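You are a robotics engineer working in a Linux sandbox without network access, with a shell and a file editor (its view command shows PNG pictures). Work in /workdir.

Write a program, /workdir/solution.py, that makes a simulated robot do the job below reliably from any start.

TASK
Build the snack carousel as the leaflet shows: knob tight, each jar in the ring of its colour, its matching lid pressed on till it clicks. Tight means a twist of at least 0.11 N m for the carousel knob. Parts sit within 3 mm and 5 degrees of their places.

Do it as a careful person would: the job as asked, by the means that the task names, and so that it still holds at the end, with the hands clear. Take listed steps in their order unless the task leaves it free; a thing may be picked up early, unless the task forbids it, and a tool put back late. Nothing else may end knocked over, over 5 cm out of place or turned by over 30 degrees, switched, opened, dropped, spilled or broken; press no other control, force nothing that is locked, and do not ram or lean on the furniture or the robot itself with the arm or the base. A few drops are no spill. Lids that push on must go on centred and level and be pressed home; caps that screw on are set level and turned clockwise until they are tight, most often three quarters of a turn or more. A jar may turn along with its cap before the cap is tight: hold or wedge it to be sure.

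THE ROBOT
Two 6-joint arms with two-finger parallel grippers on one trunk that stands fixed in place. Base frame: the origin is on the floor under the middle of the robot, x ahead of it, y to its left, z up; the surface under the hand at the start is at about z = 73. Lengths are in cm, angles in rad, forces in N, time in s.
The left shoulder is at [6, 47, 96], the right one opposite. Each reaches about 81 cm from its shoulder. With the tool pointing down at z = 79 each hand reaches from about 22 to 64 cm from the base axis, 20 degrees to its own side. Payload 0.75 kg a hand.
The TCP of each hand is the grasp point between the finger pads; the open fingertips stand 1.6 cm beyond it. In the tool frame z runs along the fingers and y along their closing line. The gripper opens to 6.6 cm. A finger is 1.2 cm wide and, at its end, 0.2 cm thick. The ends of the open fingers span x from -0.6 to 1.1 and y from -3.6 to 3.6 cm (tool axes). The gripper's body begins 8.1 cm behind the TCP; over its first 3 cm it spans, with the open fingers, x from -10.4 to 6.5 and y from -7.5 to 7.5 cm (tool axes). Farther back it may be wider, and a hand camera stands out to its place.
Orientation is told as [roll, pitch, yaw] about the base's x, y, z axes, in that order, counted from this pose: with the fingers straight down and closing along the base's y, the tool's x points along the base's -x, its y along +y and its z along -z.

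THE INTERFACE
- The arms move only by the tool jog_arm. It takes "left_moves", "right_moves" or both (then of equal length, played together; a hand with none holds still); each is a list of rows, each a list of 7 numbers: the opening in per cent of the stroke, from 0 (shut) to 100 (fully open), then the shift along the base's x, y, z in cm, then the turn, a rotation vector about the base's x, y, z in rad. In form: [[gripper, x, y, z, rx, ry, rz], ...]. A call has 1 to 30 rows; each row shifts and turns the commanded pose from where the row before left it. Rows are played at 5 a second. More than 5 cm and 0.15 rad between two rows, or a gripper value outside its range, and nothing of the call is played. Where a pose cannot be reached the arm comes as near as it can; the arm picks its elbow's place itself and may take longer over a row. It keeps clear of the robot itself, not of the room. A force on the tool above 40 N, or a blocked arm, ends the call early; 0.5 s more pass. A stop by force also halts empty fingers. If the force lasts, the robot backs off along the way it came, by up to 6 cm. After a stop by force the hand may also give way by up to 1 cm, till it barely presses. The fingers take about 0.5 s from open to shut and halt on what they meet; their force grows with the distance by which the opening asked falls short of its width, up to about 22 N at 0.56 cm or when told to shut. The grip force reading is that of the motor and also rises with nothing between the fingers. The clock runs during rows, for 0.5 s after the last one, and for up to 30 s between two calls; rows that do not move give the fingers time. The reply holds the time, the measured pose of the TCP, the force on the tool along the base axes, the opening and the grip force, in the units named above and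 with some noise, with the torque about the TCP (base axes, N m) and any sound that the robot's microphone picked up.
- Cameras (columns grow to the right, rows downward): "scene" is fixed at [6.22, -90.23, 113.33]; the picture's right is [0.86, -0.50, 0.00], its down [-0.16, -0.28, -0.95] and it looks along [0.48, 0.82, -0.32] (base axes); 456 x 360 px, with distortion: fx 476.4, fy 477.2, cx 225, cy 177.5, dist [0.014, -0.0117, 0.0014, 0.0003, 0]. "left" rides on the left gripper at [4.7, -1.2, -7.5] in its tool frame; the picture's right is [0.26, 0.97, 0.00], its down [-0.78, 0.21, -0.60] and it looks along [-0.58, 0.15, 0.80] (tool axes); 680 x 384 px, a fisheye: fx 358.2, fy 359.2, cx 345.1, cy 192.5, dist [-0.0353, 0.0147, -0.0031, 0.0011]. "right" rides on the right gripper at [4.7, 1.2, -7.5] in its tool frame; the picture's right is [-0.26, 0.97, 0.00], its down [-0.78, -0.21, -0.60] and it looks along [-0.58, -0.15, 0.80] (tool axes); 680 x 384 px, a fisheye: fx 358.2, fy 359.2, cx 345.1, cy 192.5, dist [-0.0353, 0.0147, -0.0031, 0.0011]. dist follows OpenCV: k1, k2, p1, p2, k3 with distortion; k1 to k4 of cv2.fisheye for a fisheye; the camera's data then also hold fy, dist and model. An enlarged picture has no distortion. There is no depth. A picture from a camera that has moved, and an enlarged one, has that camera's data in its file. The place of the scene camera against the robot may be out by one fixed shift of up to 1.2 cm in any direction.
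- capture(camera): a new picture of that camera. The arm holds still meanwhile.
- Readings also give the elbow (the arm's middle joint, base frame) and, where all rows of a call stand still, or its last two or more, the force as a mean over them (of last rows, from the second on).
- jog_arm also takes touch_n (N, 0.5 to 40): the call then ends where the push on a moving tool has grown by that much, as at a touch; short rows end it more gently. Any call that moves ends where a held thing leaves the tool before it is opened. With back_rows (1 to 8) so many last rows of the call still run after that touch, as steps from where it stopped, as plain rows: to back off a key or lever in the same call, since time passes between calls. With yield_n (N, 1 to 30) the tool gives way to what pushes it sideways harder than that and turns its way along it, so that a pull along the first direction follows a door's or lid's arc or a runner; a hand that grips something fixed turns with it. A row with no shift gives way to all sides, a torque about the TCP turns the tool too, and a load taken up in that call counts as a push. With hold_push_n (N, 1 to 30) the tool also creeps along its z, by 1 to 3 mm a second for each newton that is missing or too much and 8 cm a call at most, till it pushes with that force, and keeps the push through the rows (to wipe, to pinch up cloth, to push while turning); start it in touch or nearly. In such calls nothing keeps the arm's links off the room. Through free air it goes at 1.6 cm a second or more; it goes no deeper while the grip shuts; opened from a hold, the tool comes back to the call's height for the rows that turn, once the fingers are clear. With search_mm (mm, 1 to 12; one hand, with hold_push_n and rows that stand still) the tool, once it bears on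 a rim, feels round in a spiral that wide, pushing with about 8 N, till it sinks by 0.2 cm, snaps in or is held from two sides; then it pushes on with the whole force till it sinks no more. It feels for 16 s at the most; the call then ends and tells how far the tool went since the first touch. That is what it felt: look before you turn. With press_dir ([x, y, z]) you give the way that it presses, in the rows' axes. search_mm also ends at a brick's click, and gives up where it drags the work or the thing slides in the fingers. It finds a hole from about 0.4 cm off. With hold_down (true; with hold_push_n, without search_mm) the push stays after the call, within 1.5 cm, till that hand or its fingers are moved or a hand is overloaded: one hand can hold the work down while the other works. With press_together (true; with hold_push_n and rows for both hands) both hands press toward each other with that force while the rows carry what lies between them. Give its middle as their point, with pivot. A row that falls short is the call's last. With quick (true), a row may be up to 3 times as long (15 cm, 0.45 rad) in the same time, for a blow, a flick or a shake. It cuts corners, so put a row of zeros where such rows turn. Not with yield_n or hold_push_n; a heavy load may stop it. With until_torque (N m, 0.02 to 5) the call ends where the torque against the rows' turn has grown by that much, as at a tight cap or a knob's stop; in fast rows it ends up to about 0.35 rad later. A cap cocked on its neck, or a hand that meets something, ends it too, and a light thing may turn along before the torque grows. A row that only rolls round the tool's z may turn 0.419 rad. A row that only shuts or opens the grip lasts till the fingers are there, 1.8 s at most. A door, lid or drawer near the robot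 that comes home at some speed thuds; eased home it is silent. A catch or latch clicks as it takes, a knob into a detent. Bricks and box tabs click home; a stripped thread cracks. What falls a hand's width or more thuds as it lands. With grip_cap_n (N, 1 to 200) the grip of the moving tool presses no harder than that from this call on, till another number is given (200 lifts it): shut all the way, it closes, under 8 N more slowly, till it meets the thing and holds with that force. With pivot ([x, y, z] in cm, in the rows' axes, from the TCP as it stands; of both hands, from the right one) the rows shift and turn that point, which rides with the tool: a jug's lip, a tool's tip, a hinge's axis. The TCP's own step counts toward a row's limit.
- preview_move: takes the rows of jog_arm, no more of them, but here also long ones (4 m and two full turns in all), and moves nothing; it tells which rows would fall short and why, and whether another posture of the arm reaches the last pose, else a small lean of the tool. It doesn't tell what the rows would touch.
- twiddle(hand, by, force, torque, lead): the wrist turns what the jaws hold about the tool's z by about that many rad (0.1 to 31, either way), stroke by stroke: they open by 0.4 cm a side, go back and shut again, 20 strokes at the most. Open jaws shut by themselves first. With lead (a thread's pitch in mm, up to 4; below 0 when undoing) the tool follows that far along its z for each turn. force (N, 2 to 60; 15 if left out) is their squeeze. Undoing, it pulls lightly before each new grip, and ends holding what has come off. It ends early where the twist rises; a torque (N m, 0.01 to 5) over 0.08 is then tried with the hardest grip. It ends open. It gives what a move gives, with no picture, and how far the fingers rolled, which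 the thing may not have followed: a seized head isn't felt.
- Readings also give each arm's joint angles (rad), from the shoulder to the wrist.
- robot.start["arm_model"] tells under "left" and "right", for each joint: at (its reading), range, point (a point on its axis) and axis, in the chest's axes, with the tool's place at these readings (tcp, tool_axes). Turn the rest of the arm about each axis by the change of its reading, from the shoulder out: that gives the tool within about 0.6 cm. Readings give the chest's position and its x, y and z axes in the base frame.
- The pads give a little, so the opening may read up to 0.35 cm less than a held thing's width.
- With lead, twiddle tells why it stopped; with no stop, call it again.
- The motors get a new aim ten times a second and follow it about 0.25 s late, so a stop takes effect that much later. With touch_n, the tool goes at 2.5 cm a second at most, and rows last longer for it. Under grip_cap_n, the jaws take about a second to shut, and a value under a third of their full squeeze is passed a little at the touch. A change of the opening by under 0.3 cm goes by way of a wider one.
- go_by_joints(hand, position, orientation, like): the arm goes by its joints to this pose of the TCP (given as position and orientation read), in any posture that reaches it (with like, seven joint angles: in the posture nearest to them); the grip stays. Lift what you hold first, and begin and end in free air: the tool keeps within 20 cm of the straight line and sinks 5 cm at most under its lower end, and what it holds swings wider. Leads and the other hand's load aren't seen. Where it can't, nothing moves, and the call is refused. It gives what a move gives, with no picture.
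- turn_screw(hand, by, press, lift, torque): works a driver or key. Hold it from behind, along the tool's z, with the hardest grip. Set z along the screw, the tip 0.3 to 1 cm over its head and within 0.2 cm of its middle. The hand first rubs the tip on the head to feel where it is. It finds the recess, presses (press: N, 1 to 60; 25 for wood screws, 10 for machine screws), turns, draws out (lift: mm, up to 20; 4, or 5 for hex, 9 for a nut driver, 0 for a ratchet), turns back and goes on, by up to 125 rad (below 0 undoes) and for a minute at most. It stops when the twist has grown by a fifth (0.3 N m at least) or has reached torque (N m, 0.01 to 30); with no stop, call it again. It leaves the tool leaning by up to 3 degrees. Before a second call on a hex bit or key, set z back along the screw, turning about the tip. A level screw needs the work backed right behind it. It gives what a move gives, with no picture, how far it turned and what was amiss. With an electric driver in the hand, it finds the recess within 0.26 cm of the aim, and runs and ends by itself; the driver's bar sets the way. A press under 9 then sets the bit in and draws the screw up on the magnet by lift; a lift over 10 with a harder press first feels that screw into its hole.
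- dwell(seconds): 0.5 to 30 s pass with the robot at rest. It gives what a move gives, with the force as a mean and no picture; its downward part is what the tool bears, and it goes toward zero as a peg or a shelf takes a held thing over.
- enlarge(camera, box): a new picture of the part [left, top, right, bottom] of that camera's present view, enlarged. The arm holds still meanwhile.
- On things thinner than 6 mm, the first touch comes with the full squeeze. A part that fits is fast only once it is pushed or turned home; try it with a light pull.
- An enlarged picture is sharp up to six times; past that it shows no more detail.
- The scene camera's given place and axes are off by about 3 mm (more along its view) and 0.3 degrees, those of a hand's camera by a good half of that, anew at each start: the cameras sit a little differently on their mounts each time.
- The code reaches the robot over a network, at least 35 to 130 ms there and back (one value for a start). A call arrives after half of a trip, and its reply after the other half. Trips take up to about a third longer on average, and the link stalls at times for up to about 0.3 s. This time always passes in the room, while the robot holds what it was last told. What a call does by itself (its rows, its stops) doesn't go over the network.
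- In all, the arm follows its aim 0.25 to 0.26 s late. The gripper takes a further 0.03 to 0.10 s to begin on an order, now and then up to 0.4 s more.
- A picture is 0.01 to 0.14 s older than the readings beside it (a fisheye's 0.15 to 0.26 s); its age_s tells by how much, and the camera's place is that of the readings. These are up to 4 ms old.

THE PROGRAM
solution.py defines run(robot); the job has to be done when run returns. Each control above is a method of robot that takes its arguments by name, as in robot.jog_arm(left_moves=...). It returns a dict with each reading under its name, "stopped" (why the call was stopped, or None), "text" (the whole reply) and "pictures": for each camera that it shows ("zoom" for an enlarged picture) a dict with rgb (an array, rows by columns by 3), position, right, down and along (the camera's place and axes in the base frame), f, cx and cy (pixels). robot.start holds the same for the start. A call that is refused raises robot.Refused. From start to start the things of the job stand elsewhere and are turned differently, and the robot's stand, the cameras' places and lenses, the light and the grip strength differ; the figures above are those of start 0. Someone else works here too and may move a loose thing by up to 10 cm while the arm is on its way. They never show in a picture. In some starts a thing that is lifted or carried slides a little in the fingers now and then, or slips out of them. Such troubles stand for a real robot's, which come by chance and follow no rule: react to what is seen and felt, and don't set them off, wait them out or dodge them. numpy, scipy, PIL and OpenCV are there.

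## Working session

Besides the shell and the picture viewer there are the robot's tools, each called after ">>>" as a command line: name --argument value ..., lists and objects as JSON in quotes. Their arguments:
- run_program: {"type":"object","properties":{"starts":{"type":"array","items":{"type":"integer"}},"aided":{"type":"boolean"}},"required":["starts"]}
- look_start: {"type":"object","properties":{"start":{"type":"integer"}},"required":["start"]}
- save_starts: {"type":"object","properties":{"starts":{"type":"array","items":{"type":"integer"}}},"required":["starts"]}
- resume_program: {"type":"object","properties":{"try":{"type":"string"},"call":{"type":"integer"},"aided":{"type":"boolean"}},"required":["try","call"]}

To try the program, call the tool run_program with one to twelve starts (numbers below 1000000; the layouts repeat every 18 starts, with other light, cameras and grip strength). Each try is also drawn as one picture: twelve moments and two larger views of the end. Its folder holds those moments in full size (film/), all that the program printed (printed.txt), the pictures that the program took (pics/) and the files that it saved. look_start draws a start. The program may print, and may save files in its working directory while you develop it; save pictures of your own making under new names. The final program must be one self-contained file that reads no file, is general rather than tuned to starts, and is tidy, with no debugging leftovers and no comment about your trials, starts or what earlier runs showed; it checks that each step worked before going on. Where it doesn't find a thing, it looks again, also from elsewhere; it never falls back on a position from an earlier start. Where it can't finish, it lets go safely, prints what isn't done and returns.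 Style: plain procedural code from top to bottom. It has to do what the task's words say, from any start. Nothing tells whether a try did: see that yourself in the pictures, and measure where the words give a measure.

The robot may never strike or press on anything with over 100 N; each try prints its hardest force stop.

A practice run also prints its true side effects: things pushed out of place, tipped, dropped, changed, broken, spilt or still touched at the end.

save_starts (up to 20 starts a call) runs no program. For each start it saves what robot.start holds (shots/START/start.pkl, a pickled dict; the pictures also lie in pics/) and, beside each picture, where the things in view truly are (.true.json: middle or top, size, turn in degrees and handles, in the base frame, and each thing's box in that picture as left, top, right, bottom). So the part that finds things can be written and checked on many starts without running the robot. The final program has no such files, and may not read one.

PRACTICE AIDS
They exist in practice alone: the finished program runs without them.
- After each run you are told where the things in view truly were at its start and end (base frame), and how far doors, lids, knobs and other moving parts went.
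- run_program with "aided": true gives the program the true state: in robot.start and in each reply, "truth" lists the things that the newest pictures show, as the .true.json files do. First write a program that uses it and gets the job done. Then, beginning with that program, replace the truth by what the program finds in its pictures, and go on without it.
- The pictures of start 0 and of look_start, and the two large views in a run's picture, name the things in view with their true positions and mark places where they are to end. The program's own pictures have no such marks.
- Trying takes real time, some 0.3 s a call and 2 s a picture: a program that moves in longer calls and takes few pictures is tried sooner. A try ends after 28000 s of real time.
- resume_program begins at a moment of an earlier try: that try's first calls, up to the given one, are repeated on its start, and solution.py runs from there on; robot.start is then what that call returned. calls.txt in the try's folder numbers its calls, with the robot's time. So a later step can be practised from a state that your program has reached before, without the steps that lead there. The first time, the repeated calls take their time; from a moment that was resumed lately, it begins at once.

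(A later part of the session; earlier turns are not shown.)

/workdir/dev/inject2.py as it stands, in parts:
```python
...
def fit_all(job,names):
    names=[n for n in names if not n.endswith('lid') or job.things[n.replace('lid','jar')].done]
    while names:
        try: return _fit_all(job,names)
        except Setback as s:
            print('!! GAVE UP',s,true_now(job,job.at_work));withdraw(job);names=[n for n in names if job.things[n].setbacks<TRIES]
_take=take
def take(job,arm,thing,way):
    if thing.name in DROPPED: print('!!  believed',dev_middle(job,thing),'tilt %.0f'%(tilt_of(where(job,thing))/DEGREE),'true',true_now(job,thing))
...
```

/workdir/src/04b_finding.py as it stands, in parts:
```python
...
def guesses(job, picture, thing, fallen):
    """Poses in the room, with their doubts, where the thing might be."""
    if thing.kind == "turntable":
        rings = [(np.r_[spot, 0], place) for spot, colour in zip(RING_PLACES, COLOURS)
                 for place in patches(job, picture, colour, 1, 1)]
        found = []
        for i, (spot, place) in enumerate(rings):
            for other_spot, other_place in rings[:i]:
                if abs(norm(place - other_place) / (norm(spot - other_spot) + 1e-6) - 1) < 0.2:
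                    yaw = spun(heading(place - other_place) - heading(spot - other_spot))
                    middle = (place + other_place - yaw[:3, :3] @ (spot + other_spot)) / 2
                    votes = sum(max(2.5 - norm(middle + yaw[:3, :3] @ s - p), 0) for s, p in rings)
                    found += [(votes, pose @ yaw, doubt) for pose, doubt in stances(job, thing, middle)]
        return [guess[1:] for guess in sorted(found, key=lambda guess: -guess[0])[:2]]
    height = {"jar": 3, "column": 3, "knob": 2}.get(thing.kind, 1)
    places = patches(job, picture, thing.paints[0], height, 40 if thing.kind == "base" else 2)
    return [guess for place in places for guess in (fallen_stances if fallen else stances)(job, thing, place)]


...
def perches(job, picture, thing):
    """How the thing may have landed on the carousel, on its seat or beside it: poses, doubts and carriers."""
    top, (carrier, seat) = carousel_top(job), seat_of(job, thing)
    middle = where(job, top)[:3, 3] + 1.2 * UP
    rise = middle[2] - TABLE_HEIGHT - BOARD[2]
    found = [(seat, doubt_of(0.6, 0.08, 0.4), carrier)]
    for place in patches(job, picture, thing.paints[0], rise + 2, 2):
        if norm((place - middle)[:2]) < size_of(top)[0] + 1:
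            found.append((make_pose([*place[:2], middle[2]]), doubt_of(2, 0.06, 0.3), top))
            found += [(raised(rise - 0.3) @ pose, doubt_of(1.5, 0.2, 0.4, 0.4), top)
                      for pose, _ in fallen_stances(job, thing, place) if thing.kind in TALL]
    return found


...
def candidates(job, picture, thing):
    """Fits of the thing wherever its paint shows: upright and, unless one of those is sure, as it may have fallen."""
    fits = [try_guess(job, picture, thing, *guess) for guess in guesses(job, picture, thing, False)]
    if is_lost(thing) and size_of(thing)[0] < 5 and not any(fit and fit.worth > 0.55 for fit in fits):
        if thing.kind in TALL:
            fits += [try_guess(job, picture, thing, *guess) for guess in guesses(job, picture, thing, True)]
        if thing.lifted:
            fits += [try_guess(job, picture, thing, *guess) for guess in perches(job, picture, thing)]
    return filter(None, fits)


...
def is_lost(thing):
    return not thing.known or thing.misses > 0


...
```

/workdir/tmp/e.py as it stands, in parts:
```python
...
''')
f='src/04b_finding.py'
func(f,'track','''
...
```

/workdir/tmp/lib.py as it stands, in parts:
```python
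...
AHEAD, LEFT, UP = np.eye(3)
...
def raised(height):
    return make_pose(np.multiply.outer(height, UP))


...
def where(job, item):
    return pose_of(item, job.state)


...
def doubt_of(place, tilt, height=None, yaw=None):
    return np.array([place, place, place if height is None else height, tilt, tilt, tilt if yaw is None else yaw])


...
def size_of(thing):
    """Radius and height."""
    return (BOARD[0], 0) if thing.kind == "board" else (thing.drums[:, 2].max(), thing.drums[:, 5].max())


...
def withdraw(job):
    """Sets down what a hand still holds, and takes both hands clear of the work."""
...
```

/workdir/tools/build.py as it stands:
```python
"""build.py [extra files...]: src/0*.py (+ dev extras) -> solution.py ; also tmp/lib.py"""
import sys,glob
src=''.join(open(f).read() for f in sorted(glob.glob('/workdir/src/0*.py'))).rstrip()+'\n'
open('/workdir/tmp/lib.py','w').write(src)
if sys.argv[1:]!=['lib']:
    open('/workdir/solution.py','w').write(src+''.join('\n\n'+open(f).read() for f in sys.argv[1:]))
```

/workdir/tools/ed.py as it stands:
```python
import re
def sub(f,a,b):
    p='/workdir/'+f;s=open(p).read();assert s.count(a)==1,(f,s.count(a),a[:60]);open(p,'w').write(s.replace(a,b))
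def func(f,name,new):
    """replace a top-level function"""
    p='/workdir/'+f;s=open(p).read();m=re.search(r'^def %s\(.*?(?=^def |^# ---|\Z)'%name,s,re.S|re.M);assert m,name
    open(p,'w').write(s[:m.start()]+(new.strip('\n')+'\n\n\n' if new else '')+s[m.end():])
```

>>> run_program --starts '[3,6,7,10]' --aided true

```text
start 3: the program ran to its end; ended at 804 s after 325 calls; force stops 0; side effects: none; picture: runs/038_start3/film.png
truly, at the start (base frame, cm): carousel base middle [52.0, 0.0, 81.0], turned -90.0 degrees; bearing ring middle [32.6, 12.7, 74.3], turned 49.0 degrees; carousel turntable middle [53.8, 24.4, 75.8], turned 174.0 degrees; carousel column middle [29.0, 21.4, 76.0], turned 113.0 degrees; red snack jar middle [53.0, -32.1, 77.4], turned 156.0 degrees; yellow snack jar middle [76.2, -33.3, 76.5], turned 154.0 degrees; green snack jar middle [31.7, -11.7, 77.4], turned 141.0 degrees; blue snack jar middle [39.7, -44.3, 76.5], turned 167.0 degrees; purple snack jar middle [62.3, -43.0, 75.7], turned 177.0 degrees; carousel knob middle [34.9, 24.4, 75.5], turned -164.0 degrees; red jar lid middle [35.3, -2.4, 75.2], turned 23.0 degrees; yellow jar lid middle [41.8, -24.9, 75.2], turned -90.0 degrees; green jar lid middle [61.4, -28.6, 75.2], turned 78.0 degrees; blue jar lid middle [31.7, -26.7, 75.2], turned -51.0 degrees; purple jar lid middle [50.3, -21.6, 75.2], turned 127.0 degrees; carousel board middle [48.5, 0.0, 73.4], turned -90.0 degrees
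truly, at the end (base frame, cm): carousel base middle [52.0, 0.0, 81.0], turned -90.0 degrees; bearing ring middle [52.0, 0.0, 76.2], turned 150.0 degrees; carousel turntable middle [55.7, 15.6, 76.6], turned 156.0 degrees; carousel column middle [52.0, 0.0, 79.7], turned 15.0 degrees; red snack jar middle [53.0, -32.1, 77.4], turned 156.0 degrees; yellow snack jar middle [76.2, -33.3, 76.5], turned 154.0 degrees; green snack jar middle [31.7, -11.7, 77.4], turned 141.0 degrees; blue snack jar middle [39.7, -44.3, 76.5], turned 167.0 degrees; purple snack jar middle [62.3, -43.0, 75.7], turned 177.0 degrees; carousel knob middle [34.9, 24.4, 75.5], turned -164.0 degrees; red jar lid middle [35.3, -2.4, 75.2], turned 23.0 degrees; yellow jar lid middle [41.8, -24.9, 75.2], turned -90.0 degrees; green jar lid middle [61.4, -28.6, 75.2], turned 78.0 degrees; blue jar lid middle [31.7, -26.7, 75.2], turned -51.0 degrees; purple jar lid middle [50.3, -21.6, 75.2], turned 127.0 degrees
!! dropped turntable row 9/24 from [56.19  9.16 90.94] call 80
Setback: the turntable slipped out of the fingers.
Setback: not found.
!! GAVE UP the turntable could not be fitted ([55.7, 15.6, 76.6], 4)
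Setback: the carousel is not where it was.
Setback: the column does not sit in its place.
Setback: the carousel is not where it was.
Setback: the column does not sit in its place.
Setback: the column stands otherwise than planned.
Setback: not found.
!! GAVE UP the column could not be fitted ([52.0, 0.0, 79.7], 1)
Not done: turntable, column.

start 6: the program ran to its end; ended at 669 s after 329 calls; force stops 0; side effects: none; picture: runs/038_start6/film.png
truly, at the start (base frame, cm): carousel base middle [52.0, 5.0, 81.0], turned -90.0 degrees; bearing ring middle [57.4, 22.7, 74.3], turned -68.0 degrees; carousel turntable middle [50.6, 41.1, 75.8], turned -78.0 degrees; carousel column middle [36.3, 3.4, 76.9], turned -180.0 degrees; red snack jar middle [61.0, -20.2, 77.4], turned -120.0 degrees; yellow snack jar middle [52.3, -11.5, 77.4], turned -106.0 degrees; green snack jar middle [61.0, -11.5, 77.4], turned -92.0 degrees; blue snack jar middle [35.3, -15.5, 77.4], turned -92.0 degrees; purple snack jar middle [54.1, -35.0, 77.0], turned -167.0 degrees; carousel knob middle [29.5, 37.2, 74.6], turned 102.0 degrees; red jar lid middle [31.6, -4.2, 75.2], turned -66.0 degrees; yellow jar lid middle [46.9, -19.8, 75.2], turned -21.0 degrees; green jar lid middle [44.1, -34.0, 75.0], turned -12.0 degrees; blue jar lid middle [71.3, -27.7, 74.3], turned -134.0 degrees; purple jar lid middle [34.6, -25.6, 75.2], turned -39.0 degrees; carousel board middle [48.5, 5.0, 73.4], turned -90.0 degrees
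truly, at the end (base frame, cm): carousel base middle [52.0, 5.0, 81.0], turned -90.0 degrees; bearing ring middle [52.0, 5.0, 76.2], turned -108.0 degrees; carousel turntable middle [55.6, 17.4, 76.7], turned -134.0 degrees; carousel column middle [52.0, 5.0, 79.7], turned -163.0 degrees; red snack jar middle [61.0, -20.2, 77.4], turned -120.0 degrees; yellow snack jar middle [52.3, -11.5, 77.4], turned -106.0 degrees; green snack jar middle [61.0, -11.5, 77.4], turned -92.0 degrees; blue snack jar middle [35.3, -15.5, 77.4], turned -92.0 degrees; purple snack jar middle [54.1, -35.1, 77.0], turned -167.0 degrees; carousel knob middle [29.5, 37.2, 74.6], turned 102.0 degrees; red jar lid middle [31.6, -4.2, 75.2], turned -66.0 degrees; yellow jar lid middle [46.9, -19.8, 75.2], turned -21.0 degrees; green jar lid middle [44.1, -34.1, 75.0], turned -12.0 degrees; blue jar lid middle [71.3, -27.7, 74.3], turned -134.0 degrees; purple jar lid middle [34.6, -25.6, 75.2], turned -39.0 degrees
!! dropped turntable row 9/26 from [54.72 27.28 87.92] call 64
Setback: the turntable slipped out of the fingers.
!!  believed [53.86 31.55 75.84] tilt 0 true ([54.2, 31.3, 75.8], 0)
!! dropped turntable row 13/22 from [53.51  9.11 93.85] call 78
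Setback: the turntable slipped out of the fingers.
Setback: not found.
!! GAVE UP the turntable could not be fitted ([55.6, 17.4, 76.7], 5)
Setback: the column does not sit in its place.
Setback: the column does not sit in its place.
Setback: the column does not sit in its place.
Setback: the column does not sit in its place.
Setback: the column does not sit in its place.
Setback: the column is not where it should be.
!! GAVE UP the column could not be fitted ([52.0, 5.0, 79.7], 1)
Not done: turntable, column.

start 7: the program ran to its end; ended at 365 s after 159 calls; force stops 0; side effects: none; picture: runs/038_start7/film.png
truly, at the start (base frame, cm): carousel base middle [47.0, 0.0, 81.0], turned -90.0 degrees; bearing ring middle [26.6, 16.8, 74.3], turned 15.0 degrees; carousel turntable middle [46.7, 34.5, 75.8], turned 97.0 degrees; carousel column middle [28.9, -4.1, 76.9], turned 136.0 degrees; red snack jar middle [61.7, -45.7, 76.5], turned 149.0 degrees; yellow snack jar middle [46.8, -40.8, 76.9], turned 174.0 degrees; green snack jar middle [56.0, -16.5, 77.4], turned -92.0 degrees; blue snack jar middle [68.7, -31.4, 76.5], turned 179.0 degrees; purple snack jar middle [56.0, -33.8, 77.4], turned -64.0 degrees; carousel knob middle [27.5, 37.3, 75.5], turned -93.0 degrees; red jar lid middle [44.8, -25.4, 75.2], turned 127.0 degrees; yellow jar lid middle [30.6, 3.0, 75.2], turned -96.0 degrees; green jar lid middle [30.2, -38.7, 75.1], turned 63.0 degrees; blue jar lid middle [28.5, -29.3, 75.2], turned -161.0 degrees; purple jar lid middle [26.1, -17.0, 75.2], turned -90.0 degrees; carousel board middle [43.5, 0.0, 73.4], turned -90.0 degrees
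truly, at the end (base frame, cm): carousel base middle [47.0, 0.0, 81.0], turned -90.0 degrees; bearing ring middle [47.0, 0.0, 76.2], turned 85.0 degrees; carousel turntable middle [51.2, 11.7, 77.1], turned 41.0 degrees; carousel column middle [47.0, 0.0, 79.7], turned 166.0 degrees; red snack jar middle [61.7, -45.7, 76.5], turned 149.0 degrees; yellow snack jar middle [46.8, -40.8, 76.9], turned 174.0 degrees; green snack jar middle [56.0, -16.5, 77.4], turned -92.0 degrees; blue snack jar middle [68.7, -31.4, 76.5], turned 179.0 degrees; purple snack jar middle [56.0, -33.8, 77.4], turned -64.0 degrees; carousel knob middle [27.5, 37.3, 75.5], turned -93.0 degrees; red jar lid middle [44.8, -25.4, 75.2], turned 127.0 degrees; yellow jar lid middle [30.6, 3.0, 75.2], turned -96.0 degrees; green jar lid middle [30.2, -38.7, 75.1], turned 63.0 degrees; blue jar lid middle [28.5, -29.3, 75.2], turned -161.0 degrees; purple jar lid middle [26.1, -17.0, 75.2], turned -90.0 degrees
!! dropped turntable row 17/26 from [49.02  5.68 92.01] call 70
Setback: the turntable slipped out of the fingers.
Setback: not found.
!! GAVE UP the turntable could not be fitted ([51.2, 11.7, 77.1], 7)
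Not done: turntable.

start 10: the program ran to its end; ended at 621 s after 301 calls; force stops 0; side effects: none; picture: runs/038_start10/film.png
truly, at the start (base frame, cm): carousel base middle [47.0, 0.0, 81.0], turned -90.0 degrees; bearing ring middle [28.1, 18.5, 74.3], turned -113.0 degrees; carousel turntable middle [49.5, 28.8, 75.8], turned 176.0 degrees; carousel column middle [33.1, 5.3, 76.9], turned 25.0 degrees; red snack jar middle [36.4, -36.6, 77.4], turned -94.0 degrees; yellow snack jar middle [27.9, -28.7, 77.4], turned -100.0 degrees; green snack jar middle [65.1, -25.9, 76.5], turned -92.0 degrees; blue snack jar middle [47.3, -25.2, 77.4], turned -78.0 degrees; purple snack jar middle [51.1, -33.8, 77.4], turned -31.0 degrees; carousel knob middle [28.8, 28.1, 75.5], turned -6.0 degrees; red jar lid middle [27.9, -5.9, 75.2], turned -113.0 degrees; yellow jar lid middle [36.0, -26.6, 75.2], turned 75.0 degrees; green jar lid middle [49.3, -45.2, 74.3], turned 132.0 degrees; blue jar lid middle [68.5, -40.9, 74.3], turned 7.0 degrees; purple jar lid middle [28.8, -17.8, 75.2], turned -110.0 degrees; carousel board middle [43.5, 0.0, 73.4], turned -90.0 degrees
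truly, at the end (base frame, cm): carousel base middle [47.1, -0.1, 81.0], turned -90.0 degrees; bearing ring middle [47.1, -0.1, 76.2], turned -33.0 degrees; carousel turntable middle [50.8, 11.1, 77.2], turned -168.0 degrees; carousel column middle [47.1, -0.1, 79.7], turned 34.0 degrees; red snack jar middle [36.4, -36.7, 77.4], turned -94.0 degrees; yellow snack jar middle [27.9, -28.8, 77.4], turned -100.0 degrees; green snack jar middle [65.1, -25.9, 76.5], turned -92.0 degrees; blue snack jar middle [47.4, -25.3, 77.4], turned -78.0 degrees; purple snack jar middle [51.1, -33.9, 77.4], turned -31.0 degrees; carousel knob middle [28.9, 28.0, 75.5], turned -6.0 degrees; red jar lid middle [28.0, -6.0, 75.2], turned -113.0 degrees; yellow jar lid middle [36.0, -26.7, 75.2], turned 75.0 degrees; green jar lid middle [49.3, -45.2, 74.3], turned 132.0 degrees; blue jar lid middle [68.5, -40.9, 74.3], turned 7.0 degrees; purple jar lid middle [28.9, -17.9, 75.2], turned -110.0 degrees
!! dropped turntable row 15/23 from [48.3   2.82 94.35] call 60
Setback: the turntable slipped out of the fingers.
Setback: not found.
!! GAVE UP the turntable could not be fitted ([50.8, 11.1, 77.2], 8)
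Setback: the column does not sit in its place.
Setback: the column does not sit in its place.
Setback: the column does not sit in its place.
Setback: the column stands otherwise than planned.
Setback: the column does not sit in its place.
Setback: the column does not sit in its place.
!! GAVE UP the column could not be fitted ([47.1, -0.1, 79.7], 1)
Not done: turntable, column.
```

```bash
cd /workdir/tools && python3 - <<'E'
from ed import *
F='src/04b_finding.py'
sub(F,'''    middle = where(job, top)[:3, 3] + 1.2 * UP
''','''    if thing.kind == "turntable":
        propped = doubt_of(1.5, 0.1, 0.7, 0.1)
        return [(raised(1) @ pose, propped, top) for pose, _ in guesses(job, picture, thing, False)]
    middle = where(job, top)[:3, 3] + 1.2 * UP
''')
sub(F,'if is_lost(thing) and size_of(thing)[0] < 5 and not any(','if is_lost(thing) and not any(')
sub('dev/inject2.py',"withdraw(job);names=","withdraw(job)\n            if not job.at_work.colour: raise\n            names=")
E
python3 build.py lib; export OMP_NUM_THREADS=1; for x in 3:80 6:78 7:70 10:60; do r=038_start${x%:*}; python3 perch_test.py $r $(grep "^  look" ../runs/$r/trace.txt | awk -v c=${x#*:} '$2>c{print $2}' | head -5) | grep turntable; done
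```

```text
85 turntable FOUND [56.56 13.95 76.57] t4 w0.52 on base | true [55.7, 15.6, 76.6] 4 3s
87 turntable FOUND [56.59 13.89 76.55] t4 w0.52 on base | true [55.7, 15.6, 76.6] 4 3s
89 turntable -- best [] | true [55.7, 15.6, 76.6] 4 3s
91 turntable FOUND [56.62 13.89 76.54] t4 w0.49 on base | true [55.7, 15.6, 76.6] 4 2s
93 turntable FOUND [56.61 13.88 76.54] t4 w0.51 on base | true [55.7, 15.6, 76.6] 4 3s
83 turntable FOUND [55.26 17.73 76.69] t5 w0.50 on base | true [55.6, 17.4, 76.7] 5 3s
85 turntable FOUND [55.27 17.73 76.67] t5 w0.53 on base | true [55.6, 17.4, 76.7] 5 3s
87 turntable -- best [] | true [55.6, 17.4, 76.7] 5 2s
89 turntable -- best [] | true [55.6, 17.4, 76.7] 5 3s
91 turntable -- best [] | true [55.6, 17.4, 76.7] 5 2s
75 turntable FOUND [50.98 12.13 77.14] t7 w0.51 on base | true [51.2, 11.7, 77.1] 7 2s
77 turntable -- best [] | true [51.2, 11.7, 77.1] 7 2s
79 turntable -- best [] | true [51.2, 11.7, 77.1] 7 2s
81 turntable -- best [] | true [51.2, 11.7, 77.1] 7 2s
83 turntable -- best [] | true [51.2, 11.7, 77.1] 7 1s
65 turntable -- best [] | true [50.8, 11.1, 77.2] 8 1s
67 turntable -- best [] | true [50.8, 11.1, 77.2] 8 2s
69 turntable -- best [] | true [50.8, 11.1, 77.2] 8 2s
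71 turntable -- best [] | true [50.8, 11.1, 77.2] 8 2s
73 turntable -- best [] | true [50.8, 11.1, 77.2] 8 1s
```

```bash
cd /workdir && ls && ls src tools dev && wc -l src/*.py
```

```text
dev
pics
runs
shots
solution.py
src
start0
tmp
tools
dev:
collect.py
e1.py
e2.py
e3.py
e4.py
e5.py
harness.py
inject.py
inject2.py
moves.py
opt.py
opt2.py
ramps.py
res.py

src:
01_head.py
02_geometry.py
03_filter.py
04_vision.py
04b_finding.py
05_motion.py
06_planning.py
07_skills.py

tools:
__pycache__
basepath.py
bias.py
build.py
calls.py
cands.py
cases.py
colstat.py
crop.py
data.py
dev.py
dims.py
dims2.py
dims3.py
dry.py
ed.py
errfit.py
fake.py
fingers.py
fingers2.py
held_test.py
hunch_test.py
kin.py
lagdata.py
leaf_fit.py
leaf_fit2.py
leaf_test.py
lying_map.py
mont.py
ov.py
perch_dbg.py
perch_dbg2.py
perch_dbg3.py
perch_test.py
pinch.py
plan_test.py
replay.py
rp.py
scores.py
show.py
summ.sh
survey_test.py
tight.py
truepose.py
unused.py
vis.py
  111 src/01_head.py
   93 src/02_geometry.py
  144 src/03_filter.py
  277 src/04_vision.py
  285 src/04b_finding.py
  206 src/05_motion.py
  176 src/06_planning.py
  485 src/07_skills.py
 1777 total
```

```bash
cd /workdir && grep -n "perch\|carrier\|lifted\|shown" src/*.py | head -60; cat tools/perch_test.py; cat tools/build.py
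```

```text
src/01_head.py:79:# How high each part sits on its carrier, and how far above that it first meets it.
src/03_filter.py:2:# The state holds each arm's errors and each thing's pose on its carrier: the room (None), a
src/03_filter.py:26:            carrier=None, known=False, resting=False, lifted=False, done=False, misses=0, worth=0, setbacks=0,
src/03_filter.py:73:    return pose_of(item.carrier, state) @ nudge(item.anchor, own)
src/03_filter.py:117:        return np.r_[thing.carrier.slot[:2], thing.slot[2:]]
src/03_filter.py:121:def put(job, thing, carrier, pose, doubt):
src/03_filter.py:122:    """Starts afresh with the thing at this pose on its carrier."""
src/03_filter.py:123:    thing.carrier, thing.anchor, thing.known, thing.resting, thing.misses = carrier, pose, True, False, 0
src/03_filter.py:127:def hand_over(job, thing, carrier, doubt):
src/03_filter.py:128:    """Gives the thing, where it is, to another carrier."""
src/03_filter.py:129:    def on_carrier(state):
src/03_filter.py:130:        return inv(pose_of(carrier, state)) @ pose_of(thing, state)
src/03_filter.py:132:    anchor = on_carrier(job.state)
src/03_filter.py:134:    change[thing.slot] = linearise(lambda state: step_between(anchor, on_carrier(state)), job.state)[1]
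src/03_filter.py:137:    thing.carrier, thing.anchor, thing.resting = carrier, anchor, False
src/04_vision.py:142:        return Record(pose=pose, score=0, cover=0, shown=0, whole=0)
src/04_vision.py:160:        shown, painted = picture.open[rows, columns] & unhidden, picture.paints[paint, rows, columns]
src/04_vision.py:161:        on, off = shown & (roles > 0), shown & (roles < 0)
src/04_vision.py:167:    shades = picture.value[rows[top], columns[top]][shown[top] & (roles == (thing.kind != "jar"))]
src/04_vision.py:170:                  shown=on[[0, top]].sum(1).min() / (roles > 0).sum(), whole=shown[top].mean())
src/04_vision.py:207:    shown = ~behind([(thing, pose)], carry(pose, points), -0.02)
src/04_vision.py:208:    return points[shown], directions[shown]
src/04_vision.py:239:        shown = ((pixels > 4) & (pixels < picture.size - 5)).all(1)
src/04_vision.py:241:            shown &= ~behind(others, points) & ~behind_fingers(job, picture.arm, points)
src/04_vision.py:242:        if shown.sum() < 14:
src/04_vision.py:244:        offsets, strength, rates = find_edges(picture, points[shown], directions[shown], width)
src/04_vision.py:245:        slope = np.c_[rates, np.cross(points[shown] - pose[:3, 3], rates)]
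src/04_vision.py:249:            weighted = slope.T * agreement * min(1, 25 / shown.sum()) / blur ** 2
src/04_vision.py:257:    return Record(pose=pose, scale=scale, rest=rest, score=agreement.mean(), shown=shown.mean(),
src/04b_finding.py:77:def perches(job, picture, thing):
src/04b_finding.py:78:    """How the thing may have landed on the carousel, on its seat or beside it: poses, doubts and carriers."""
src/04b_finding.py:79:    top, (carrier, seat) = carousel_top(job), seat_of(job, thing)
src/04b_finding.py:85:    found = [(seat, doubt_of(0.6, 0.08, 0.4), carrier)]
src/04b_finding.py:104:def try_guess(job, picture, thing, pose, doubt, carrier=None):
src/04b_finding.py:110:    in_view = match.shown > 0.85 if carrier else match.whole > (0.75 if size_of(thing)[0] < 5 else 0.45)
src/04b_finding.py:114:        fit.thing, fit.guess, fit.doubt, fit.carrier, fit.match = thing, pose, doubt, carrier, match
src/04b_finding.py:117:        fit.worth = match.score * fit.score if carrier else worth_of(thing, match, fit) - oddness
src/04b_finding.py:126:               and (other.carrier is None or other.done and thing.kind != "base"))
src/04b_finding.py:135:        if thing.lifted:
src/04b_finding.py:136:            fits += [try_guess(job, picture, thing, *guess) for guess in perches(job, picture, thing)]
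src/04b_finding.py:146:        least = 0.42 if fit.carrier else max(LEAST_WORTH[thing.kind], 0 if is_lost(thing) else thing.worth + 0.04)
src/04b_finding.py:147:        if fit.worth > least and thing.name not in found and (fit.carrier or not is_taken(job, thing, fit.place)):
src/04b_finding.py:152:            if fit.carrier:
src/04b_finding.py:153:                hand_over(job, thing, fit.carrier, doubt_of(0.1, 0.03))
src/04b_finding.py:163:    if unsure > 2 and not (thing.kind == "board" or wanted and thing.carrier) or (
src/04b_finding.py:169:    by_edges = match.shown < 0.25
src/04b_finding.py:185:    close = thing.carrier is not None and norm(seen_pose(picture, thing, job.state)[:3, 3]) < 20
src/04b_finding.py:193:        return False if match and (min(match.shown, match.whole) > 0.7 or doubts and match.shown > 0.25) else None
src/04b_finding.py:265:            thing.misses = 0 if found or thing.carrier or thing.kind == "board" else thing.misses + 1
src/04b_finding.py:271:            things = [thing for thing in job.things.values() if thing.kind in kinds and not thing.carrier
src/04b_finding.py:275:        if thing.carrier is None and not thing.resting:
src/05_motion.py:83:        elif thing.known and thing.carrier is not arm and thing.name not in ignore:
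src/06_planning.py:52:        carrier, spot = job.things["turntable"], RING_PLACES[COLOURS.index(thing.colour)]
src/06_planning.py:54:        carrier, spot = job.things[thing.colour + " jar" if thing.colour else "base"], (0, 0)
src/06_planning.py:55:    return carrier, where(job, carrier) @ make_pose([*spot, SEATS[thing.kind][0]])
src/06_planning.py:77:    for angle in [0, *(wrap(np.arange(1, 10) * 0.63) if thing.carrier is turntable else angles)]:
src/06_planning.py:79:        if angle == 0 or thing.carrier:
src/06_planning.py:168:    riding = [thing.name for thing in job.things.values() if thing.carrier]
src/07_skills.py:50:                    and (thing.lifted and worth > 0.28 or not is_taken(job, thing, place))
src/07_skills.py:132:    arm.held, thing.lifted, job.carousel_seen = thing, True, False
"""perch_test.py run calls...: re-study these looks with the present code"""
from leaf_test import *
run=glob.glob('/workdir/runs/'+sys.argv[1]+'*')[0];ims=[]
_tg=lib.try_guess;LOG=[]
def tg(job,pic,thing,*a):
    f=_tg(job,pic,thing,*a)
    if f and f.carrier: LOG.append((round(f.worth,2),thing.name,np.round(f.place,1).tolist()))
    return f
lib.try_guess=tg
for n in sys.argv[2:]:
    job=ld(f'{run}/jobs/pre{n}.pkl');hand,shot,wanted,tr=ld(f'{run}/jobs/shot{n}.pkl');tr={short(t['name']):t for t in tr}
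    if os.environ.get('LOSE'): lose(job,job.things[os.environ['LOSE']]);wanted=[]
    for t in job.things.values(): t.lifted=bool(t.misses)
    lost=[t for t in job.things.values() if is_lost(t)];LOG.clear();t0=time.time()
    seen=study(job,job.arms[hand],shot,job.things[wanted[0]] if wanted else None,job.doubts)
    for t in lost:
        print(n,t.name,'FOUND %s t%.0f w%.2f on %s'%(middle(job,t),tilt_of(where(job,t))/DEGREE,t.worth,t.carrier and t.carrier.name) if t.name in seen else '-- best %s'%[(float(w),p) for w,m,p in sorted(LOG)[::-1] if m==t.name][:1],'| true',*((tr[t.name]['centre'],tr[t.name]['tilt']) if t.name in tr else ()),'%.0fs'%(time.time()-t0))
    ims.append(overlay(job,job.arms[hand],shot,seen))
mont(ims[:9],'/workdir/tmp/a.png',3,.7)
"""build.py [extra files...]: src/0*.py (+ dev extras) -> solution.py ; also tmp/lib.py"""
import sys,glob
src=''.join(open(f).read() for f in sorted(glob.glob('/workdir/src/0*.py'))).rstrip()+'\n'
open('/workdir/tmp/lib.py','w').write(src)
if sys.argv[1:]!=['lib']:
    open('/workdir/solution.py','w').write(src+''.join('\n\n'+open(f).read() for f in sys.argv[1:]))
```

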